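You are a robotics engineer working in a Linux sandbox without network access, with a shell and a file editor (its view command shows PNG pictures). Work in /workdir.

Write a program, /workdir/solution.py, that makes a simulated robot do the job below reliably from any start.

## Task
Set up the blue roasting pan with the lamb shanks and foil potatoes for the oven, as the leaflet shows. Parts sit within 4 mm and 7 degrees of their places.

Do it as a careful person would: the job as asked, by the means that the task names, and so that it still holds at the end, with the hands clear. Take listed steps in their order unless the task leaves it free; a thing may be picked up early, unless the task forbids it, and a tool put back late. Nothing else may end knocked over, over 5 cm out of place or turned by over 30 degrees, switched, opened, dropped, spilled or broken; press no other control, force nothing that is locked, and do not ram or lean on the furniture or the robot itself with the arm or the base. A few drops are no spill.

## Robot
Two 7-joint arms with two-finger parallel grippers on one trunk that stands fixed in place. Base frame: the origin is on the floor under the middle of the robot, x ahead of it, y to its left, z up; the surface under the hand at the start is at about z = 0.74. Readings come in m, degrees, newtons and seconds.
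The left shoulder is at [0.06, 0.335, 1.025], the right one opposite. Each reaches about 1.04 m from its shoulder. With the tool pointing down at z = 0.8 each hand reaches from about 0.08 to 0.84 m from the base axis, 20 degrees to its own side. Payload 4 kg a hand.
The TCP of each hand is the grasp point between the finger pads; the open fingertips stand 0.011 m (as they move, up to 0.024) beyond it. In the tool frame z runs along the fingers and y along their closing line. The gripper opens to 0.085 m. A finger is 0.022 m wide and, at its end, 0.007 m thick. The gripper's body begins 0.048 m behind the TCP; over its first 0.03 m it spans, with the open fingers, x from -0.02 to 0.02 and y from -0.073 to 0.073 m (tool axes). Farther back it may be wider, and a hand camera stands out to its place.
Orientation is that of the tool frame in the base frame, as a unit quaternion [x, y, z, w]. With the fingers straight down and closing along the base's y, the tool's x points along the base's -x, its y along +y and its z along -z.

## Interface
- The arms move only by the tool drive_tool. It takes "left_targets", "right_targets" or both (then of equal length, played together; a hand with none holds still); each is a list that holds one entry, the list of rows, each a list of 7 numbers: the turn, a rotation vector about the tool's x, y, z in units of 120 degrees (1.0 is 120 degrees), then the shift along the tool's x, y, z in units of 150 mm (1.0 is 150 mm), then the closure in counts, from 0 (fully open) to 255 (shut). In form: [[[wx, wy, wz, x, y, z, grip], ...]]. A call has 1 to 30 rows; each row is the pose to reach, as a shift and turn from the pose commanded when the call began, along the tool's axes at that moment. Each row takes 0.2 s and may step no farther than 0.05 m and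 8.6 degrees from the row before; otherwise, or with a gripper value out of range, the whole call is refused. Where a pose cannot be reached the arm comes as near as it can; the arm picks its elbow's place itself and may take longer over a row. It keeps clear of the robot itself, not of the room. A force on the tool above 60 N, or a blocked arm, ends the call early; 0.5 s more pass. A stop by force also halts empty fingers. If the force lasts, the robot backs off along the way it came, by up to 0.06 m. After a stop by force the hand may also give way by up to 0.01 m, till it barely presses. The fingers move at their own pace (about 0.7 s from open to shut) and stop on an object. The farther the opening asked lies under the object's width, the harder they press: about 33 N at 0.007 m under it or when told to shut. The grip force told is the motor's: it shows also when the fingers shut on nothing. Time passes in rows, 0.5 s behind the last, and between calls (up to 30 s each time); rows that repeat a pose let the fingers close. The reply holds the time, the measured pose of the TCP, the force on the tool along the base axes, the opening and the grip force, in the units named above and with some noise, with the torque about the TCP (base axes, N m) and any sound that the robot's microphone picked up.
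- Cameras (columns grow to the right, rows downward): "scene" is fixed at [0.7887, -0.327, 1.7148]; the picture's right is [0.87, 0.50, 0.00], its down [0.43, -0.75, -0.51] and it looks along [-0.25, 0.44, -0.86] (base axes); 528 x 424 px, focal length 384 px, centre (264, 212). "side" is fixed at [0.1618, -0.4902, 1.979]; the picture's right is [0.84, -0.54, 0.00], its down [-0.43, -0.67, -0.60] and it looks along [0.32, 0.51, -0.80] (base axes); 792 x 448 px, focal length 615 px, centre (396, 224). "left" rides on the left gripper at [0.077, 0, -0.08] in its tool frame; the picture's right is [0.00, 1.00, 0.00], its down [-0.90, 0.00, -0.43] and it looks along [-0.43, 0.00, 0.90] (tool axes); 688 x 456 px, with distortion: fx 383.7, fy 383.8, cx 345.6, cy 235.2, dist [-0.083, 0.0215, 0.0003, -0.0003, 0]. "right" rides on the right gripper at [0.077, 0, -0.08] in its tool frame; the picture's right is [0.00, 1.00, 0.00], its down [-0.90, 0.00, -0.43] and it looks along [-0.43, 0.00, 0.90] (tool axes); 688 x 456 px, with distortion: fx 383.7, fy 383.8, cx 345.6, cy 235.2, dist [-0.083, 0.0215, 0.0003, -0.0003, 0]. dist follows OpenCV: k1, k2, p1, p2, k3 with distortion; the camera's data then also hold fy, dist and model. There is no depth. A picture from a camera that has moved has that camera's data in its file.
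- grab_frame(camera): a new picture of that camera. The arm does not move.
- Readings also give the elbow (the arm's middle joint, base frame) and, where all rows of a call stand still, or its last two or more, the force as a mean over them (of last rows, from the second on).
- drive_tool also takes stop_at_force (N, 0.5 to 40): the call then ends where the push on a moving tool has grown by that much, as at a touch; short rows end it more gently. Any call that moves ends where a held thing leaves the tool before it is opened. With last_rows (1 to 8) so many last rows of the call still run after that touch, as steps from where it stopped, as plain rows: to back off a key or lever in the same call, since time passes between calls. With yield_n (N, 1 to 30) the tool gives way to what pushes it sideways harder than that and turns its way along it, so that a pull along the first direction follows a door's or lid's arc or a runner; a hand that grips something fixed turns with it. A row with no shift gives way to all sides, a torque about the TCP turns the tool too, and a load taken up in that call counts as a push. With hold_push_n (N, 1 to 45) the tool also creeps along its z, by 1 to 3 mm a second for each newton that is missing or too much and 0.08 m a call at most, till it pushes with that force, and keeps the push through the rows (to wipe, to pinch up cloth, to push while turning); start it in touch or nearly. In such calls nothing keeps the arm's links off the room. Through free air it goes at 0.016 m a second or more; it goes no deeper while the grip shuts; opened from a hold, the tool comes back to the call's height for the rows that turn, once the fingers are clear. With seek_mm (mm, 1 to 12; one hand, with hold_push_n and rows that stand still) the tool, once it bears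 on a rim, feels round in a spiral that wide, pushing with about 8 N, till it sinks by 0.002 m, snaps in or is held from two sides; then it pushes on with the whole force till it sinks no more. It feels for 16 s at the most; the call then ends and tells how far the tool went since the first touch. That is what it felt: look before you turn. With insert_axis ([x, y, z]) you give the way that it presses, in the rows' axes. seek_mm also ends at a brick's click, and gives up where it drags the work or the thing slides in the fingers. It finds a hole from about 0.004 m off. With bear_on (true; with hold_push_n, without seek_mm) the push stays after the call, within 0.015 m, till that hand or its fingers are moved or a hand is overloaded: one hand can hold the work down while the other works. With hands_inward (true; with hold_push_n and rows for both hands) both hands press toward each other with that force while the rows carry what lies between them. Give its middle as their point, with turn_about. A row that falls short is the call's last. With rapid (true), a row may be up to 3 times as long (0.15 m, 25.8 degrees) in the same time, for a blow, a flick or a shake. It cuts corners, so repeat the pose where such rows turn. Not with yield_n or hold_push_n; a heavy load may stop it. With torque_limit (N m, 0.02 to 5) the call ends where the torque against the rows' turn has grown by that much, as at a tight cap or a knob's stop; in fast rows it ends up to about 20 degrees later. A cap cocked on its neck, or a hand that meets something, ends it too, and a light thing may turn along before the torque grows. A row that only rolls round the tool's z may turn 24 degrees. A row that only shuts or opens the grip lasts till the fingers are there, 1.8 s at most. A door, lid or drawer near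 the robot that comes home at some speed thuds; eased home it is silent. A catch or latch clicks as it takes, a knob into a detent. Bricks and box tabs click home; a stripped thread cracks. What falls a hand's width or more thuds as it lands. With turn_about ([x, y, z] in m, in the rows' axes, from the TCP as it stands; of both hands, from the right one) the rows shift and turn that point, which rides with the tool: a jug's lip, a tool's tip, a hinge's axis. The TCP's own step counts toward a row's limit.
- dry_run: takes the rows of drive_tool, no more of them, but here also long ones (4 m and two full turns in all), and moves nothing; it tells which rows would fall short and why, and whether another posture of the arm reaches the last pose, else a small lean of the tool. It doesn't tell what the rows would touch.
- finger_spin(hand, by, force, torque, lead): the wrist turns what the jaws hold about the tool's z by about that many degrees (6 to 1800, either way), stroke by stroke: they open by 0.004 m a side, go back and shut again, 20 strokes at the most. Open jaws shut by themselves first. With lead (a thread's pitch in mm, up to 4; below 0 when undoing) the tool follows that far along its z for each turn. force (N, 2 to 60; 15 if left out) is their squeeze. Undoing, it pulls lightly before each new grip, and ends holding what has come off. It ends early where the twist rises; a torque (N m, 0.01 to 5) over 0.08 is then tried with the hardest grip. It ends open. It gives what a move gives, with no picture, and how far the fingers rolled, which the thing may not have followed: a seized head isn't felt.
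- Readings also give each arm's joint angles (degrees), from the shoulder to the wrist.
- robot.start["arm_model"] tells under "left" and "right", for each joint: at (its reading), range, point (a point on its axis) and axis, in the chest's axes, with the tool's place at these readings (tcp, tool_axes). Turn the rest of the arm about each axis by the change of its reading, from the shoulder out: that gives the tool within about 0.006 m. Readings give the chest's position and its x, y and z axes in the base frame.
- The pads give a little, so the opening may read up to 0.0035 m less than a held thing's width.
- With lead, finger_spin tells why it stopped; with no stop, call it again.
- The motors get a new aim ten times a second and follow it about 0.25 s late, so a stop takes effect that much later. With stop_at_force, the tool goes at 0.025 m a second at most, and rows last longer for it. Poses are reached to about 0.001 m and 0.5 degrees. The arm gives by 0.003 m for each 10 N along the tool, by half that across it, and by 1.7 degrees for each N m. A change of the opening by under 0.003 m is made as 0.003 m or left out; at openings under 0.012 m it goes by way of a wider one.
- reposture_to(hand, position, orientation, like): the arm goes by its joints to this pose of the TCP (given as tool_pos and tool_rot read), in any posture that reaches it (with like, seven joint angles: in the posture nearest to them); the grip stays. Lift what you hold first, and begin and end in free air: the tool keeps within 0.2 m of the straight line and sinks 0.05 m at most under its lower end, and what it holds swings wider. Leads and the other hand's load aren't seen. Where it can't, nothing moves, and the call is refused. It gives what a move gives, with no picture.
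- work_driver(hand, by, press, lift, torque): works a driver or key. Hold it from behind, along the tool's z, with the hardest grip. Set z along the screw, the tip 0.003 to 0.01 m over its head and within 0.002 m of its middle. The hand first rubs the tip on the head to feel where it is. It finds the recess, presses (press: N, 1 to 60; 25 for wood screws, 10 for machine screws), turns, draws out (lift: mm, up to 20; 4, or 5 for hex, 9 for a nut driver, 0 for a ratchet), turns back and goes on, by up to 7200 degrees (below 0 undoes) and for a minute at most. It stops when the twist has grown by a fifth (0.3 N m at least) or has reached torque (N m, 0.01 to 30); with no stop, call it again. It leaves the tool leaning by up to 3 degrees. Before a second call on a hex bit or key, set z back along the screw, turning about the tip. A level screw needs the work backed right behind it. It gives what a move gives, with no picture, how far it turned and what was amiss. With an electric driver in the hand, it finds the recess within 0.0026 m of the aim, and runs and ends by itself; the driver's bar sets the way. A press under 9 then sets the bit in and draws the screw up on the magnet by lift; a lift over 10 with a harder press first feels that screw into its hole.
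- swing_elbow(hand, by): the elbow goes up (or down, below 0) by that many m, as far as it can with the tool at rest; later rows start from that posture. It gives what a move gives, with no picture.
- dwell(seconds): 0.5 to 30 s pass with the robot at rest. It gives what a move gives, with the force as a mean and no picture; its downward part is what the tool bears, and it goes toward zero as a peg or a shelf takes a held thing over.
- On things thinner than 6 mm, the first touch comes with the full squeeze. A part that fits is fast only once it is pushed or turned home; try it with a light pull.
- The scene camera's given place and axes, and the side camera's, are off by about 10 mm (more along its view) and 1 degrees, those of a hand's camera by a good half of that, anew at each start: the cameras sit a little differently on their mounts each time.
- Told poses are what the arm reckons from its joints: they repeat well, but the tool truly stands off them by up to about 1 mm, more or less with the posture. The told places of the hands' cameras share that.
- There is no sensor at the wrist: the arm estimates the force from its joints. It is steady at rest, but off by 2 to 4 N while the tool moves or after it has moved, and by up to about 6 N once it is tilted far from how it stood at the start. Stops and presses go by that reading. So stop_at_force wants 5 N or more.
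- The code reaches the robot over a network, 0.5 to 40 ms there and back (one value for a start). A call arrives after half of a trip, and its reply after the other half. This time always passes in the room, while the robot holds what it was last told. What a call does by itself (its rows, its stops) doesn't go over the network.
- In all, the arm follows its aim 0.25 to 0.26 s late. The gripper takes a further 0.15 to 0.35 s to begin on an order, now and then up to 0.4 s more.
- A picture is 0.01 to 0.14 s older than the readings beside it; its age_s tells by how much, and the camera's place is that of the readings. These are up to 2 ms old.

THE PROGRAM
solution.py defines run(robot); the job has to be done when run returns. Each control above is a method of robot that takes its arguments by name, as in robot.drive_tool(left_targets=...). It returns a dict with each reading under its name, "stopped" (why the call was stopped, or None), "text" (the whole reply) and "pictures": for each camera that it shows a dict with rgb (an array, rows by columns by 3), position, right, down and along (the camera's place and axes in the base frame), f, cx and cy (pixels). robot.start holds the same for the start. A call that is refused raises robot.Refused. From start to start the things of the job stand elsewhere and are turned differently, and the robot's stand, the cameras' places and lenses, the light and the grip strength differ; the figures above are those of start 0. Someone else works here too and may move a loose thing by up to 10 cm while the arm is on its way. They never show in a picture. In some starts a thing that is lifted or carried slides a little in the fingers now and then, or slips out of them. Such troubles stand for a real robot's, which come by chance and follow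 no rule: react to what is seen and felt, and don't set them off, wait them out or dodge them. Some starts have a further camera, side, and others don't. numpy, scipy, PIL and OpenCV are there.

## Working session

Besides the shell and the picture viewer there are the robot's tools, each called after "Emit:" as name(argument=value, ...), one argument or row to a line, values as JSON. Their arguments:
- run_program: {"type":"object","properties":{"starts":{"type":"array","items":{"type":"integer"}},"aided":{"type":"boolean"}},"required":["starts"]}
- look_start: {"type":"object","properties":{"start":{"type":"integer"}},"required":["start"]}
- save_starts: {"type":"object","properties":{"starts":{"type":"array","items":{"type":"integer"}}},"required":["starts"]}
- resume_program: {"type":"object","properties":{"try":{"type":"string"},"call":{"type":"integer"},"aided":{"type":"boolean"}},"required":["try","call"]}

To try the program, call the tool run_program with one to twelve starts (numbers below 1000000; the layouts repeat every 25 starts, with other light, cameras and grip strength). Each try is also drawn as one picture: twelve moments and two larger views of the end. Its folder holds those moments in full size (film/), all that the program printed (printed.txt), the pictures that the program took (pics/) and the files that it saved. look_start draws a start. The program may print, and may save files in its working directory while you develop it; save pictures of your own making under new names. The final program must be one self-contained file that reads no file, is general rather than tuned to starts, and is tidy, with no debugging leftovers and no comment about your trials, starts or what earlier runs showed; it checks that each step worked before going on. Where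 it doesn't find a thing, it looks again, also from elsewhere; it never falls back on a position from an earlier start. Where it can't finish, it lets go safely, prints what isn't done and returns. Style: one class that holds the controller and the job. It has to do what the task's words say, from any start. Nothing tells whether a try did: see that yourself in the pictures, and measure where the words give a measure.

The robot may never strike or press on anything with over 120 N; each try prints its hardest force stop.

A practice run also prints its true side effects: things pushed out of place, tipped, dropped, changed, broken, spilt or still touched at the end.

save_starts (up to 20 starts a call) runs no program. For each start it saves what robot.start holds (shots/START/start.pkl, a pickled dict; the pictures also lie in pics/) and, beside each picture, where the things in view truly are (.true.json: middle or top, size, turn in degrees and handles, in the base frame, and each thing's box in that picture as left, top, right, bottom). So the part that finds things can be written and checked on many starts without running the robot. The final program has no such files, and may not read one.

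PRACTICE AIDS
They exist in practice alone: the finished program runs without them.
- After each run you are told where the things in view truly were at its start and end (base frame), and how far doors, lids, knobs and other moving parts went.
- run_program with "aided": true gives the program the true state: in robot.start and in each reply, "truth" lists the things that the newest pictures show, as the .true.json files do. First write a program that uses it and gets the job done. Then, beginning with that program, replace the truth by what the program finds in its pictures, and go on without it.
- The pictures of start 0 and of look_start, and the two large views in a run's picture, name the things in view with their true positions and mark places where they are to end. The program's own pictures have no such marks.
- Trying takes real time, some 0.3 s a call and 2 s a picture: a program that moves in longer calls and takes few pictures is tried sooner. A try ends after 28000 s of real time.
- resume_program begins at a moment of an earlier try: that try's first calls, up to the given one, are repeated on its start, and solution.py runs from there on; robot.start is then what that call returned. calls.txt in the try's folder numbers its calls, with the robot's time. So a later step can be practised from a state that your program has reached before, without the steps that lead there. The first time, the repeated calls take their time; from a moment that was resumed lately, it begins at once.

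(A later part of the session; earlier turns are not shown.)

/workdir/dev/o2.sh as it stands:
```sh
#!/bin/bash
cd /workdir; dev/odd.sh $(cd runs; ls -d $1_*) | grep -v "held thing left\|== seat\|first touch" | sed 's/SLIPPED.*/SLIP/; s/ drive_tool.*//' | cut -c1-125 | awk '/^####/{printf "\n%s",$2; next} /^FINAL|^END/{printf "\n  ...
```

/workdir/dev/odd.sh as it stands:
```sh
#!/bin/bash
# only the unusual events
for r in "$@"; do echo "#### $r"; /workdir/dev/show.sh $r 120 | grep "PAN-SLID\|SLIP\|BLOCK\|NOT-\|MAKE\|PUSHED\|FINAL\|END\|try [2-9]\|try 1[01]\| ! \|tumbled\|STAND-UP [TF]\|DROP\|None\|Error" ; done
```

```bash
cd /workdir; dev/o2.sh 031 | cut -c1-900; cat runs/031_*/dev.txt | grep " rim " | sed 's/.*rim \[//; s/\]//' | awk '{n++; x+=$1; y+=$2; a+=$3; xx+=$1*$1; yy+=$2*$2; aa+=$3*$3} END{print n,x/n,y/n,a/n,sqrt(xx/n),sqrt(yy/n),sqrt(aa/n)}'; sed -n '/seat shank (0, 43/,$p' runs/031_start416/dev.txt | cut -c1-150 | head -40
```

```text
031_start119 |161 SLIP
   FINAL div(1,1) res(0,1) rac(1,1) sha(0,0) sha(-1,1) pot(0,2) pot(2,-1) pot(-1,1) pot(0,0)
   END t 400.0 calls 239 pics 60 open 0 tries [1, 1, 1, 1, 2, 2, 3, 1, 1]
031_start213 | 41 PAN-SLID [-1.8 0.] 0.09 T [2.1 -0.3 21.] -0 tilt 0 | 75 PAN-SLID [1. -0.4] -0.01 T [1.1 0.1 21.] -0 tilt 0 |157 PAN-SLID [-0.1 1.2] 0.12 T [1.2 -1.1 21.] -1 tilt 0 |175 PAN-SLID [0.2 -1.2] -0.16 T [1. 0. 21.] -0 tilt 0 |193 PAN-SLID [0.7 0.2] -0.04 T [0.3 -0.2 21.] -0 tilt 0 |197 PAN-SLID [-0.6 -0.7] 0.14 T [0.9 0.5 21.] -0 tilt 0
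   FINAL div(1,-1) res(-1,0) rac(1,-0) sha(-2,-2) sha(0,-1) pot(1,1) pot(1,-2) pot(-1,1) pot(-0,-1)
   END t 347.7 calls 202 pics 52 open 0 tries [1, 1, 1, 1, 1, 2, 1, 1, 1]
031_start316 |115 tumbled shank1 [73.8 390.4 22.9] 0.3 T [0.6 -0.3 2.1] -0 tilt 44 |115 MAKE-WAY shank1 |161 PAN-SLID [-0.6 0.1] -0.11 T [1. -0. 21.] 0 tilt 0 |217 PAN-SLID [0.3 -0.6] 0.09 T [0.7 0.6 21.] -0 tilt 0
   FINAL div(0,0) res(-0,0) rac(1,-0) sha(2,-1) sha(1,-0) pot(-1,1) pot(-1,-1) pot(1,0) pot(-1,0)
   END t 391.5 calls 226 pics 58 open 0 tries [1, 1, 2, 1, 2, 1, 1, 1, 1]
031_start323 | 98 MAKE-WAY shank2
   FINAL div(-1,1) res(0,0) rac(0,-0) sha(0,-0) sha(2,-0) pot(0,1) pot(0,-1) pot(0,0) pot(-1,1)
   END t 386.4 calls 229 pics 57 open 0 tries [1, 1, 1, 1, 2, 2, 2, 1, 1]
031_start409 |109 tumbled shank1 [-53.5 391. 24.4] 178.7 T [-1.3 0.1 1.6] -1 tilt 35 |109 MAKE-WAY shank1 |208 PUSHED potato (48, -110, 28) [0. -2. 0.]
   FINAL div(-1,1) res(-0,1) rac(2,-0) sha(0,-0) sha(1,-0) pot(1,-1) pot(2,-1) pot(1,1) pot(-1,-0)
   END t 415.6 calls 249 pics 61 open 0 tries [1, 1, 1, 2, 2, 1, 2, 1, 2]
031_start416 | 77 PAN-SLID [-0.3 0.6] 0.10 T [0.2 -0.7 21.] -0 tilt 0 |102 tumbled shank1 [73.6 389.8 26.1] 0.5 T [-0.4 -0.5 -1.1] -0 tilt 44 |102 MAKE-WAY shank1 |111 BLOCKED [-2.2 5.6 75.7] [1.4, -0.8, -1.8] 0.0164 T [31.2 36.6 41.] -59 tilt 106 |113 SLIP |124 tumbled shank1 [118.8 392.3 25.3] 4.4 T [0.4 0. -1.3] -0 tilt 150 |124 MAKE-WAY shank1 |129 tumbled shank1 [118.9 392.1 25.5] 4.3 T2 T [0.4 0.2 -1.5] -0 tilt 150 |129 MAKE-WAY shank1 |134 tumbled shank1 [118.9 392.4 24.9] 4.6 T [0.3 -0.1 -0.9] -1 tilt 150 |134 MAKE-WAY shank1 |139 tumbled shank1 [119. 392.4 25.1] 4.5 T [0.2 -0.1 -1.1] -1 tilt 150 |139 MAKE-WAY shank1 |144 tumbled shank1 [119.2 392.2 25.] 4.4 T [0.1 0.1 -1.] -0 tilt 150 |144 MAKE-WAY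 shank1 |149 tumbled shank1 [119. 392. 25.4] 4.4 T [0.3 0.3 -1.4] -0 tilt 150 |149 MAKE-WAY shank1 |154 tumbled shank1 [119. 392.2 25.4] 4.5 T [0.2 0.1 -1.4] -1 tilt 150 |154 MAKE-WAY 
   FINAL div(1,-1) res(-0,1) rac(1,-1) sha(0,-1)
   END t 343.4 calls 192 pics 74 open 5 tries [1, 1, 1, 1, 15, 0, 0, 0, 0]
031_start422 |171 PAN-SLID [0.4 0.6] 0.02 T [0.2 -0. 21.] -0 tilt 0 |182 PAN-SLID [-0.7 -0.5] 0.01 T [0.9 0.4 21.] -0 tilt 0
   FINAL div(0,1) res(0,1) rac(1,-1) sha(-1,-1) sha(1,-0) pot(0,-1) pot(1,-1) pot(0,1) pot(0,-0)
   END t 407.9 calls 238 pics 58 open 0 tries [1, 1, 1, 1, 2, 1, 3, 1, 2]
031_start424 | 41 PAN-SLID [0. 0.8] 0.04 T [0.1 -1.2 21.] 0 tilt 0 | 64 NOT-TAKEN 0.0395 T [-3. -49.2 -46.] -0 tilt 0 | 66 PAN-SLID [0.6 -1.3] -0.06 T [-0.5 0.1 21.] 0 tilt 0 |101 PAN-SLID [-0.5 0.7] 0.02 T [-0.1 -0.6 21.] 0 tilt 0 |218 PAN-SLID [1.4 0.2] -0.07 T [-1.5 -0.7 21.] 0 tilt 0
   FINAL div(1,0) res(0,1) rac(2,-1) sha(2,-1) sha(1,1) pot(-1,-2) pot(-1,-1) pot(2,0) pot(0,1)
   END t 373.9 calls 223 pics 58 open 0 tries [1, 1, 2, 1, 2, 1, 2, 1, 1]
97 -0.0391753 0.0113402 0.0107216 0.390083 0.393635 0.0506046
 97 t=195 == seat shank (0, 43, 29) try 1 cpu 23
 99 t=199     see shank1 1 1.0 [ 73.7 389.8  26. ] 0.5 m0.69 other 0.38 TRUE-off [-0.5 -0.5 -1. ] -1 tilt 44
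102 t=202   tumbled shank1 [ 73.6 389.8  26.1] 0.5 TRUE-off [-0.4 -0.5 -1.1] -0 tilt 44
102 t=202 MAKE-WAY shank1
102 t=202 take shank1 c169 d0 x41 w18 o34 r34 (15,38) -> [-221.7  239.4   24. ] 0.5
104 t=206     close_in shank1 1 [ 74.8 390.3  26.7] -1.1 m0.65 TRUE-off [-1.6 -1.  -1.7] 1 tilt 44
104 t=206     close_in shank1 2 [ 73.6 389.7  26.1] 0.3 m0.64 TRUE-off [-0.4 -0.4 -1.1] -0 tilt 44
107 t=211   took 0.02 TRUE-off [ 1.2 -0.6 -1.6] -0 tilt 44
109 t=216   carried 0.0164 [-187.4  234.9  118.7] -10.0 TRUE-off [ 35.2  29.7 -35.4] -61 tilt 105
      ! 110 stopped in row 1 (left hand): the force on the tool changed by as much as was asked; the commanded pose now lies on the row's line, as far
      ! 111 stopped in row 4 (left hand): the force on the tool changed by as much as was asked; the commanded pose now lies on the row's line, as far
111 t=218   BLOCKED [-2.2  5.6 75.7] [1.4, -0.8, -1.8] 0.0164 TRUE-off [31.2 36.6 41. ] -59 tilt 106
      ! 113 stopped in row 17 (left hand): the held thing left the tool; the commanded pose is now the measured one
113 t=223   SLIPPED 0.0 [109.6 379.7 117. ] -9.6 TRUE-off [ 46.2   1.9 -80.3] 4 tilt 150
115 t=226   released 0.034 TRUE-off [ 220.7 -134.     5. ] -0 tilt 0
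117 t=229     rim [-0.  -0.3] -0.05 TRUE-off [ 0.3 -0.4 21. ] -0 tilt 0
119 t=233     see shank1 1 1.0 [118.7 391.4  24.1] 5.5 m0.68 other 0.34 TRUE-off [ 0.6  0.8 -0.1] -1 tilt 150
121 t=234     see shank1 1 1.0 [118.9 391.7  22.8] 5.6 m0.67 other 0.34 TRUE-off [0.4 0.6 1.2] -2 tilt 150
124 t=236   tumbled shank1 [118.8 392.3  25.3] 4.4 TRUE-off [ 0.4  0.  -1.3] -0 tilt 150
124 t=236 == seat shank (0, 43, 29) try 2 cpu 27
124 t=236 MAKE-WAY shank1
124 t=236 == seat shank (0, 43, 29) try 3 cpu 29
126 t=241     see shank1 1 1.0 [119.  392.7  24.8] 4.5 m0.68 other 0.34 TRUE-off [ 0.2 -0.4 -0.8] -1 tilt 150
129 t=244   tumbled shank1 [118.9 392.1  25.5] 4.3 T2 TRUE-off [ 0.4  0.2 -1.5] -0 tilt 150
129 t=244 MAKE-WAY shank1
129 t=244 == seat shank (0, 43, 29) try 4 cpu 32
131 t=249     see shank1 1 1.0 [119.1 392.2  25.3] 4.3 T2 m0.70 other 0.35 TRUE-off [ 0.2  0.1 -1.3] -0 tilt 150
134 t=251   tumbled shank1 [118.9 392.4  24.9] 4.6 TRUE-off [ 0.3 -0.1 -0.9] -1 tilt 150
134 t=251 MAKE-WAY shank1
134 t=251 == seat shank (0, 43, 29) try 5 cpu 36
136 t=256     see shank1 1 1.0 [119.3 392.3  24.7] 4.5 m0.69 other 0.35 TRUE-off [-0.1  0.1 -0.7] -1 tilt 150
139 t=258   tumbled shank1 [119.  392.4  25.1] 4.5 TRUE-off [ 0.2 -0.1 -1.1] -1 tilt 150
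139 t=258 MAKE-WAY shank1
139 t=258 == seat shank (0, 43, 29) try 6 cpu 40
141 t=264     see shank1 1 1.0 [119.4 392.1  25.6] 4.6 m0.68 other 0.34 TRUE-off [-0.1  0.3 -1.6] -1 tilt 150
144 t=266   tumbled shank1 [119.2 392.2  25. ] 4.4 TRUE-off [ 0.1  0.1 -1. ] -0 tilt 150
144 t=266 MAKE-WAY shank1
144 t=266 == seat shank (0, 43, 29) try 7 cpu 44
146 t=271     see shank1 1 1.0 [119.  392.1  25. ] 4.7 m0.68 other 0.34 TRUE-off [ 0.2  0.2 -1. ] -1 tilt 150
149 t=274   tumbled shank1 [119.  392.   25.4] 4.4 TRUE-off [ 0.3  0.3 -1.4] -0 tilt 150
```

```bash
cd /workdir; wc -l src/*.py; cat build.sh; cat src/p1_geometry.py src/p2_shapes.py
```

```text
  182 src/aided1.py
  252 src/p1_geometry.py
  243 src/p2_shapes.py
  158 src/p3_vision.py
  132 src/p4_maps.py
  738 src/p5_job.py
 1705 total
#!/bin/bash
# build.sh            -> final program;  build.sh dev [extra.py] -> with tracing
cd /workdir; cat src/p[1-5]_*.py > solution.py
if [ "$1" = dev ]; then cat dev/trace.py $2 >> solution.py; fi
python3 -c "import ast;ast.parse(open('solution.py').read())" && wc -l solution.py
"""Sets up the roasting pan as the leaflet shows: divider, bone rest, rack, two shanks, four potatoes.

The left arm does the work and measures with its hand camera, which it first calibrates on the pan.
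Every thing is modelled as a few convex solids. These serve to fit its outline in the pictures, to
tell what it hides, and to keep the hand clear of it. Lengths are in metres and angles in degrees;
the shapes are written in millimetres.
"""
import functools
import itertools
import math
from types import SimpleNamespace as Record

import cv2
import numpy as np
from scipy.spatial import ConvexHull
from scipy.spatial.transform import Rotation

MM = 0.001
TABLE = 0.74
PAN_FLOOR = 5 * MM
RACK_FLOOR = 4 * MM
BOARD = 10 * MM
WALL_GAP = 13 * MM
SHOULDER = np.array([0.06, 0.335, 1.025])
WRIST = 0.3095
REACH = (0.3, 0.722)
TWIST = 140
OPEN = 0.0855
HOVER = 0.055
CARRY = 0.08
BRUSH = 1.0 * MM
CELL = 2 * MM
LIKELY = 0.72
SNUG = 2.2 * MM
FAIR = 3.0 * MM
SLID = 0.8 * MM
UP = np.array([0.0, 0.0, 1.0])
DOWN = np.diag([1.0, -1.0, -1.0, 1.0])
LENS = np.array([0.077, 0.0, -0.08])
GAZE = np.array([-0.43, 0.0, 0.903])
FIRST_LOOKS = ((0.58, 0.36), (0.62, 0.42), (0.62, 0.2), (0.5, 0.45), (0.5, 0.05))
SURVEY = ((-0.02, 0.24), (-0.26, 0.24), (-0.24, -0.03), (-0.28, -0.28), (-0.1, -0.38), (0.12, -0.3))
WIDER_SURVEY = ((0.12, -0.45), (-0.2, -0.5), (-0.33, -0.1), (-0.33, 0.3), (0.08, 0.28), (0.05, 0))
PITCHES = (0, -10, 10, -20, 20, -30, 30)
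PAN_QUARTERS = ((0.04, -0.1), (-0.04, -0.1), (-0.04, 0.08), (0.04, 0.08))

inverse = np.linalg.inv
norm = np.linalg.norm


# ---------------------------------------------------------------- geometry

def frame(position=(0, 0, 0), yaw=0.0, pitch=0.0, roll=0.0):
    pose = np.eye(4)
    pose[:3, :3] = Rotation.from_euler("ZYX", [yaw, pitch, roll], degrees=True).as_matrix()
    pose[:3, 3] = position
    return pose


def apply(pose, points):
    return np.asarray(points) @ pose[:3, :3].T + pose[:3, 3]


def moved_to(pose, position):
    pose = pose.copy()
    pose[:3, 3] = position
    return pose


def shifted(pose, shift):
    return moved_to(pose, pose[:3, 3] + shift)


def raised(pose, height):
    return shifted(pose, [0, 0, height])


def nudged(pose, change):
    """The pose after a shift (three numbers) and a yaw, pitch and roll, all in its own axes."""
    return pose @ frame(change[:3], *change[3:])


def nudged_level(pose, change):
    """The same, in level axes that have the pose's heading."""
    return nudged(levelled(pose), change) @ inverse(levelled(pose)) @ pose


def apart(first, second):
    """The level distance between two poses."""
    return norm(first[:2, 3] - second[:2, 3])


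def angle_between(first, second):
    return math.degrees(Rotation.from_matrix((inverse(first) @ second)[:3, :3]).magnitude())


def wrap(angle, period=360.0):
    return (angle + period / 2) % period - period / 2


def heading(vector):
    return math.degrees(math.atan2(vector[1], vector[0]))


def towards(angle):
    return np.array([math.cos(math.radians(angle)), math.sin(math.radians(angle)), 0.0])


def between(first, second):
    return math.degrees(math.acos(np.clip(first @ second, -1, 1)))


def solid(vertices):
    """A convex solid, with its corners and its bounding planes."""
    hull = ConvexHull(np.asarray(vertices, float) * MM)
    corners = hull.points[hull.vertices]
    planes = np.unique(hull.equations.round(6), axis=0)
    middle = corners.mean(axis=0)
    return Record(corners=corners, planes=planes, middle=middle, radius=norm(corners - middle, axis=1).max())


def box(xs, ys, zs):
    return solid(list(itertools.product(xs, ys, zs)))


def lathe(profile, squash=1.0, sides=24):
    """A solid turned about x from (x, radius) pairs."""
    angles = np.arange(sides) * 2 * math.pi / sides
    return solid([(x, r * math.cos(a), squash * r * math.sin(a)) for x, r in profile for a in angles])


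def placed(pose, solids):
    result = []
    for piece in solids:
        normals = piece.planes[:, :3] @ pose[:3, :3].T
        planes = np.c_[normals, piece.planes[:, 3] - normals @ pose[:3, 3]]
        result.append(Record(corners=apply(pose, piece.corners), planes=planes,
                             middle=apply(pose, piece.middle), radius=piece.radius))
    return result


def gap(points, solids, enough=0.03):
    """The least distance from the points to the solids, below zero where they overlap."""
    least, low, high = enough, points.min(axis=0) - enough, points.max(axis=0) + enough
    for piece in solids:
        if (piece.middle + piece.radius > low).all() and (piece.middle - piece.radius < high).all():
            inside = (points > piece.corners.min(axis=0) - least) & (points < piece.corners.max(axis=0) + least)
            near = points[inside.all(axis=1)]
            least = (near @ piece.planes[:, :3].T + piece.planes[:, 3]).max(axis=1).min(initial=least)
    return least


def hidden(points, eye, solids, swell=-0.4 * MM):
    """Which of the points are hidden from the eye by solids that are swollen by so much."""
    result = np.zeros(len(points), bool)
    rays = (points - eye) / norm(points - eye, axis=1, keepdims=True)
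    for piece in solids:
        aside = norm(piece.middle - eye) ** 2 - (rays @ (piece.middle - eye)) ** 2
        near = np.flatnonzero(aside < (piece.radius + 2 * abs(swell)) ** 2)
        here = points[near] @ piece.planes[:, :3].T + piece.planes[:, 3] - swell
        slope = piece.planes[:, :3] @ eye + piece.planes[:, 3] - swell - here
        crossing = -here / np.where(np.abs(slope) < 1e-12, 1e-12, slope)
        enters = np.where(slope <= -1e-12, crossing, 0).max(axis=1, initial=0)
        leaves = np.where(slope > -1e-12, crossing, 1).min(axis=1, initial=1)
        result[near] |= enters < leaves
    return result


def surface(solids, spacing):
    """The corners of the solids, and points that cover their faces at about this spacing."""
    points = []
    for piece in solids:
        for triangle in piece.corners[ConvexHull(piece.corners).simplices]:
            count = math.ceil(norm(triangle - np.roll(triangle, 1, axis=0), axis=1).max() / spacing)
            shares = [(i, j, count - i - j) for i in range(count + 1) for j in range(count + 1 - i)]
            points.append(np.array(shares) / count @ triangle)
    points = np.vstack([piece.corners for piece in solids] + points)
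    return points[np.unique((points / spacing).round(), axis=0, return_index=True)[1]]


def tilt(pose):
    return between(pose[:3, 2], UP)


def levelled(pose):
    return frame(pose[:3, 3], heading(pose[:3, 0]))


# ---------------------------------------------------------------- the arm
# A stance is a pose of the tool as six numbers: its position, its yaw, and its tip's lean along x and y.

def pose_of(stance):
    leaning = frame(stance[:3])
    leaning[:3, :3] = Rotation.from_rotvec([stance[5], -stance[4], 0], degrees=True).as_matrix()
    return leaning @ frame(yaw=stance[3]) @ DOWN


def stance_of(pose, near=0.0):
    """The stance of a pose, with the yaw that is nearest to the given one."""
    lean = between(pose[:3, 2], -UP) * towards(heading(pose[:3, 2]))[:2]
    yaw = -heading(pose_of([0, 0, 0, 0, *lean])[:3, :3].T @ pose[:3, 0])
    return np.array([*pose[:3, 3], near + wrap(yaw - near), *lean])


def bearing(position):
    return heading(position[:3] - SHOULDER)


def twist(pose):
    """About how far the wrist is wound at this pose."""
    return wrap(stance_of(pose)[3] - bearing(pose[:3, 3]))


def stretch(pose):
    return norm(apply(pose, [0, 0, -WRIST]) - SHOULDER)


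def reachable(pose, slack=0.0):
    leans_out = pose[:3, 2] @ towards(bearing(pose[:3, 3]))
    off_trunk = norm(apply(pose, [0, 0, -WRIST])[:2]) > 0.27
    return REACH[0] < stretch(pose) < REACH[1] + slack and leans_out > -0.27 and pose[2, 2] < -0.3 and off_trunk


def eased(stance):
    """The stance, leant outward by a few degrees if it is just beyond reach."""
    excess = np.clip(stretch(pose_of(stance)) - REACH[1], 0, 0.03)
    return stance + np.r_[0, 0, 0, 0, math.degrees(excess / WRIST) * towards(bearing(stance))[:2]]


def aimed_at(target, distance, yaw, lean):
    """The pose of the tool from which its camera looks at the target."""
    pose = pose_of([0, 0, 0, yaw, *lean])
    return moved_to(pose, target - apply(pose, LENS + distance * GAZE))


def approach(pose):
    return [pose @ frame([0, 0, -back]) for back in (0, 0.012, 0.025, HOVER)]


def path_through(stances, step):
    """The stances from the first to the last, in steps that one row may take."""
    path = []
    for start, end in zip(stances, stances[1:]):
        change = end - start
        rows = max(norm(change[:3]) / step, (abs(change[3]) + norm(change[4:])) / 7.5)
        path += list(np.linspace(start, end, math.ceil(rows - 0.01) + 1)[1:])
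    return path or [stances[-1]]


def fingertip(opening):
    """How far the fingertips stand beyond the TCP."""
    return math.sqrt(0.05715 ** 2 - (opening / 2 - 0.0055) ** 2) - 0.0329


# ---------------------------------------------------------------- shapes

def finger_solids(opening):
    half, tip = opening / 2 / MM, fingertip(opening) / MM
    pad = [(0, 0), (7.5, 0), (12.5, 6), (13.4, 10), (13.4, 38), (0, 38)]
    link = [(half + 3, tip - 38), (half + 14, tip - 30), (half + 33, tip - 42), (half + 33, tip - 50),
            (70, -78), (70, -90), (5, -90), (5, -70)]
    solids = []
    for side in (-1, 1):
        solids.append(solid([(x, side * (half + y), tip - z) for x in (-11, 11) for y, z in pad]))
        solids.append(solid([(x, side * y, z) for x in (-19, 19) for y, z in link]))
    return solids


HAND_BODY = (placed(frame(pitch=90), [lathe([(75, 40), (90, 47), (360, 47)], sides=12)])
             + [box((-53, 0), (-30, 30), (-116, -80)), box((0, 100), (-16, 16), (-110, -76)),
                box((0, 85), (-46, 46), (-165, -130))])


@functools.cache
def hand_points(opening):
    fingers = finger_solids(opening)
    return np.vstack([surface(fingers[::2], 3 * MM), surface(fingers[1::2], 7 * MM), surface(HAND_BODY, 18 * MM)])


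def crowding(poses, opening, solids, leeway):
    """A cost that rises as the hand nears the solids, and is infinite where it would enter them by over the leeway."""
    least = np.inf
    for pose in poses:
        least = min(least, gap(apply(pose, hand_points(opening)), solids, 0.015))
        if least < -leeway:
            return np.inf
    return 60 * math.exp(-least / (2.5 * MM))


def roomiest(pose, grip, solids, leeway):
    """The least crowding with which the open fingers get to a pose or away from it, and their opening for that."""
    return min((crowding(approach(pose), opening, solids, leeway), opening) for opening in grip.openings)


def rounded_rectangle(half_x, half_y, radius, zs):
    angles = np.radians(np.arange(0, 91, 22.5))
    return solid([(sx * (half_x - radius + radius * math.cos(a)), sy * (half_y - radius + radius * math.sin(a)), z)
                  for sx in (-1, 1) for sy in (-1, 1) for a in angles for z in zs])


PAN_LINING = rounded_rectangle(95.5, 139.5, 3, (-0.1, 0))
PAN_RIM = rounded_rectangle(107, 150, 12, (46.9, 47))
PAN_WALLS = ([box((103 * s, 107 * s), (-150, 150), (-5, 47)) for s in (-1, 1)]
             + [box((-107, 107), (146 * s, 150 * s), (-5, 47)) for s in (-1, 1)])
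PAN_HANDLES = [box((-40, 40), (150 * s, 170 * s), (38, 46)) for s in (-1, 1)]


def lid(xs, ys, z):
    return box(xs, ys, (z - 0.1, z))


TEETH = ((-58, -44), (-22, 22), (44, 58))
POTATO = lathe([(40 * math.cos(a), 0.1 + 26 * math.sin(a) ** 0.85) for a in np.linspace(0, math.pi, 17)], 24 / 26)
MEAT = lathe([(-80.5, 12), (-79, 23), (-75, 27), (-67, 29), (-54, 29.5), (-31, 29), (-14, 26.5), (1, 21.3), (30, 9.8)])
BONE = [lathe([(23, 8.6), (65, 8.6)]), lathe([(51, 6), (72, 13.2), (76, 13.2), (78.5, 9)])]
KNOB = placed(frame(pitch=-90), [lathe([(20, 8.7), (28, 8.7)]), lathe([(-24, 5), (20, 5)])])


def spread_over(xs, ys):
    return np.array(list(itertools.product(xs, ys)), float) * MM


def at_height(points, height):
    return np.c_[points, np.full(len(points), height)]


def bar_stencil(half_x, half_y, margin):
    """Points within a rectangle, beside it and beyond its ends."""
    xs, ys = np.linspace(3 - half_x, half_x - 3, 13), np.linspace(2.5 - half_y, half_y - 2.5, 5)
    beside = [side * (half_y + margin * k) for side in (-1, 1) for k in (1, 2, 3)]
    return Record(twofold=True, zones=[(1, spread_over(xs, ys)), (-1.2, spread_over(xs, beside)),
                                       (-0.4, spread_over([-half_x - margin, half_x + margin], ys))])


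def round_stencil(profile, margin, twofold):
    """Points within an outline that is given by (x, half width) pairs, and round it."""
    xs = np.linspace(profile[0][0], profile[-1][0], 13)
    halves = np.interp(xs, *zip(*profile))
    inside = [(x, half * share) for x, half in zip(xs, halves) for share in (-1, -0.5, 0, 0.5, 1)]
    around = [(x, side * (half + margin)) for x, half in zip(xs, halves) for side in (-1, 1)]
    around += [(x, y) for x in (xs[0] - margin, xs[-1] + margin) for y in (-12, -6, 0, 6, 12)]
    return Record(twofold=twofold, zones=[(1, np.array(inside) * MM), (-1, np.array(around) * MM)])


def ring_of(half_x, half_y):
    along = np.linspace(-0.9, 0.9, 9)
    return np.vstack([spread_over(along * half_x, [-half_y, half_y]), spread_over([-half_x, half_x], along * half_y)])


def grips(point, width, depth, openings, rolls=(0,), turns=(0,), pitches=PITCHES, cost=0, drop=0):
    """Ways to hold a thing at a point, as poses of the tool in its frame, with the fingertips so deep beyond.

    With a drop, the thing is let go that far above its place, where the fingers have more room.
    """
    reach_in = DOWN @ frame([0, 0, depth * MM - fingertip(width * MM)])
    return [Record(pose=frame(np.array(point) * MM, turn) @ frame(roll=roll) @ frame(pitch=pitch) @ reach_in,
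                   point=point, width=width * MM, openings=[opening * MM for opening in openings], drop=drop * MM,
                   cost=cost + 0.8 * abs(roll) + 0.4 * abs(pitch))
            for turn, roll, pitch in itertools.product(turns, rolls, pitches)]


def on_its_side(roll, height, solids, half_length, foot):
    """How a thin part lies when it has fallen over. Its foot is given by its half width, bottom and top.

    Fingertips that press on the upper edge of the foot and draw it down in an arc stand the part up again.
    """
    half, bottom, top = foot
    pivot, lip, peak = apply(frame(roll=roll), [[0, -half, bottom], [0, half, top], [0, half, bottom]])
    angles = np.radians(np.linspace(heading((lip - pivot)[1:]), 20, 16))
    arc = norm(lip - pivot) * MM * np.c_[0 * angles, np.cos(angles), np.sin(np.minimum(angles, math.pi / 2))]
    presses = [grip for x in (0, -25, 25)
               for grip in grips((x, lip[1] + 8.5, peak[2]), 30, -3, (30,), turns=(90, -90), pitches=(0,), cost=abs(x))]
    for press in presses:
        press.pose = frame(roll=-roll) @ press.pose
    return Record(roll=roll, height=height * MM, level=(height + 1) * MM, edges=solids,
                  stencil=bar_stencil(half_length, 21.5, 4), arc=arc - arc[0], presses=presses)


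def foot_grips(foot, xs):
    """Ways to pinch the upper edge of the foot of a part that lies on its side."""
    half, bottom, top = foot
    return [grip for x in xs for turn in (0, 180)
            for grip in grips((x, half, (bottom + top) / 2), top - bottom, half - 3.3, (22, 14), (turn - 90,), (turn,),
                              cost=abs(x) - 60)]


DIVIDER = [box((-101, 101), (-1.3, 1.3), (-22, 22)), box((-80, 80), (-8, 8), (-22, -20))]
DIVIDER_FOOT = (8, -22, -20)
REST = ([box((-58, 58), (-12, 12), (-21, -16)), box((-58, 58), (-1.5, 1.5), (-21, -3))]
        + [box(xs, (-1.5, 1.5), (-3, 21)) for xs in TEETH])
REST_FOOT = (12, -21, -16)
# The divider is only just shorter than the pan is wide. Its near end dips in first and is drawn against the
# wall, and then the far end follows: shifts of the near bottom corner from its place (mm), and tilts.
END_FIRST = [frame(np.array([x - 101, 0, z - 22]) * MM, pitch=pitch) @ frame([0.101, 0, 0.022])
             for x, z, pitch in ((2.5, 54, -4), (2.5, 41, -4), (-1.6, 41, -4), (-1.6, 40, 0), (0, 36, 0))]
SHANK_ROLLS = (0, 10, -10, 20, -20, 25, -25, 30)
PINCH_ROLLS = (0, 5, -5, 10, -10, 15, -15, 20, -20)
KNOB_GRIPS = grips((0, 0, 20), 17.6, 12, (40, 26), turns=range(-90, 90, 15), pitches=range(0, -46, -5))
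FAR_KNOB_GRIPS = grips((0, 0, 20), 17.6, 12, (40, 26), turns=range(-90, 90, 15), pitches=range(-40, -71, -5))


def oval(half_x, half_y, count):
    return np.array([towards(angle)[:2] for angle in np.arange(count) * 360 / count]) * [half_x * MM, half_y * MM]


RIM_STENCIL = Record(twofold=True, zones=[(0.7, oval(20, 8, 12)), (-1, oval(37, 23, 24)), (0.7, oval(44, 29, 24))])
PAN_FRAME = at_height(ring_of(14.5, 60.5) + [46 * MM, 76 * MM], 4 * MM)
BLUE_RIM = np.array([1.5, 0, -1.5])
DARK_RIM = np.array([-0.6, -0.6, -0.6])

# edges: the solids whose outlines show; height: of the middle; level: of the stencil; spread, tumbled: how far
# the pose may be off (mm, degrees) if it lies flat and if not; match: the least agreement of a true outline;
# fitted: whether its seat holds it in place; side: how it lies if it can fall over; grips: ways to carry it;
# pinches: ways to slide it home within the pan; drags: ways to draw it over the top where it cannot be lifted;
# entry: poses, taken from its seat, through which it goes into the pan.
KINDS = {
    "rack": Record(
        solids=[box((-97, 97), (-67, 67), (-28, -18))] + KNOB, edges=[lid((-97, 97), (-67, 67), -16), KNOB[0]],
        height=28 * MM, colour="grey", level=12 * MM, stencil=bar_stencil(95, 65, 6),
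        spread=(5, 5, 2, 4, 0, 0), tumbled=(8, 8, 14, 4, 10, 10), match=0.74, fitted=True, side=None,
        grips=KNOB_GRIPS, pinches=KNOB_GRIPS, drags=FAR_KNOB_GRIPS, entry=()),
    "shank": Record(
        solids=[MEAT] + BONE, edges=[MEAT] + BONE, height=29 * MM, colour="meat", level=33 * MM,
        stencil=round_stencil([(-75, 20), (-32, 24), (0, 17), (24, 7)], 12, False),
        spread=(5, 5, 5, 5, 2, 0), tumbled=(8, 8, 12, 6, 12, 0), match=0.48, fitted=False, side=None,
        grips=grips((-24, 0, 0), 56, 4, (74, 60), SHANK_ROLLS, (0, 180))
        + grips((-14, 0, 0), 55, 3.5, (72, 58), SHANK_ROLLS, (0, 180), cost=10)
        + grips((-24, 0, 0), 56, 4, (74, 60), (0,), (0, 180), cost=70, drop=15)
        + grips((-14, 0, 0), 55, 3.5, (72, 58), (0, 10, -10), (0, 180), cost=90, drop=15)
        + grips((-4, 0, 0), 52, 1, (56,), SHANK_ROLLS, (0, 180), cost=120)
        + grips((41, 0, 0), 18.5, 7, (34, 26), (0, 20, -20, 30, -30, 40, -40), (0, 180), (0, -15, 15), cost=110),
        pinches=[grip for x, width in ((-4, 52), (4, 46), (12, 41))
                 for grip in grips((x, 0, 0), width, 1, (width + 12, width + 5), PINCH_ROLLS, (0, 180), cost=x + 4)],
        drags=(), entry=()),
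    "potato": Record(
        solids=[POTATO], edges=[POTATO], height=24 * MM, colour="grey", level=30 * MM,
        stencil=round_stencil([(-31, 5), (-22, 14), (0, 18), (22, 14), (31, 5)], 11, True),
        spread=(4, 4, 3, 5, 0, 0), tumbled=(5, 5, 10, 8, 10, 0), match=0.45, fitted=False, side=None,
        grips=grips((0, 0, 0), 51, 6, (68, 54), (0, 10, -10, 20, -20, 21.5, -21.5))
        + grips((0, 0, 0), 51, 3.5, (60, 54), PINCH_ROLLS, cost=80)
        + grips((0, 0, 0), 79, 3, (85,), (0, 5, -5, 10, -10), (90,), cost=140),
        pinches=grips((0, 0, 0), 51, 3.5, (60, 54), PINCH_ROLLS)
        + grips((0, 0, 0), 51, 0, (60, 54), PINCH_ROLLS, cost=40)
        + grips((0, 0, 0), 79, 2, (85,), (0, 5, -5), (90,), cost=80),
        drags=(), entry=()),
    "rest": Record(
        solids=REST, edges=[lid((-58, 58), (-12.1, 12.1), -15)] + [lid(xs, (-1.3, 1.3), 21) for xs in TEETH],
        height=21 * MM, colour="grey", level=5 * MM, stencil=bar_stencil(58, 12, 4),
        spread=(5, 5, 2, 5, 0, 0), tumbled=(6, 6, 12, 5, 12, 14), match=0.62, fitted=True,
        side=on_its_side(105.8, 7.2, REST, 58, REST_FOOT),
        grips=grips((0, 0, 0), 3.5, -1, (20, 13)) + foot_grips(REST_FOOT, (0, -30, 30)),
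        pinches=(), drags=(), entry=()),
    "divider": Record(
        solids=DIVIDER, edges=[lid((-101, 101), (-1.2, 1.2), 22), lid((-80, 80), (-8, 8), -20)],
        height=22 * MM, colour="grey", level=2 * MM, stencil=bar_stencil(80, 8, 7),
        spread=(5, 5, 2, 4, 0, 0), tumbled=(6, 6, 14, 4, 10, 14), match=0.68, fitted=True,
        side=on_its_side(99, 4.75, DIVIDER, 101, DIVIDER_FOOT),
        grips=[grip for x in (0, -35, 35) for grip in grips((x, 0, 0), 2.8, 6, (20, 13), cost=abs(x))]
        + foot_grips(DIVIDER_FOOT, (0, -35, 35)), pinches=(), drags=(), entry=END_FIRST),
}

# The leaflet's steps in their order: a kind, its place over the middle of the pan's floor (mm), its yaw.
SEATS = [("divider", (0, 0, 22), 0), ("rest", (46, 76, 21), 90), ("rack", (0, -77, 28), 0),
         ("shank", (0, 109, 29), 0), ("shank", (0, 43, 29), 0),
         ("potato", (48, -110, 28), 0), ("potato", (-48, -110, 28), 0),
         ("potato", (48, -44, 28), 0), ("potato", (-48, -44, 28), 0)]


def solids_of(parts):
    return [piece for part in parts for piece in placed(part.pose, KINDS[part.kind].solids)]


def posture_of(kind, pose):
    """Upright or on its side, whichever is nearer."""
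    return kind.side if kind.side and tilt(pose) > 50 else kind


def resting_roll(kind, pose):
    return 0 if posture_of(kind, pose) is kind else math.copysign(kind.side.roll, pose[2, 1])


def resting(kind, pose, floor):
    """The pose in which a thing comes to lie on a level floor at this height."""
    height = floor + posture_of(kind, pose).height
    return frame([*pose[:2, 3], height], heading(pose[:3, 0]), 0, resting_roll(kind, pose))


def askew(kind, pose):
    """How far a thing is from lying flat."""
    return between(pose[2, :3], resting(kind, pose, 0)[2, :3])


def steadied(kind, pose):
    """The pose set flat, unless it is clearly askew."""
    return pose if askew(kind, pose) > 4 else moved_to(resting(kind, pose, 0), pose[:3, 3])
```

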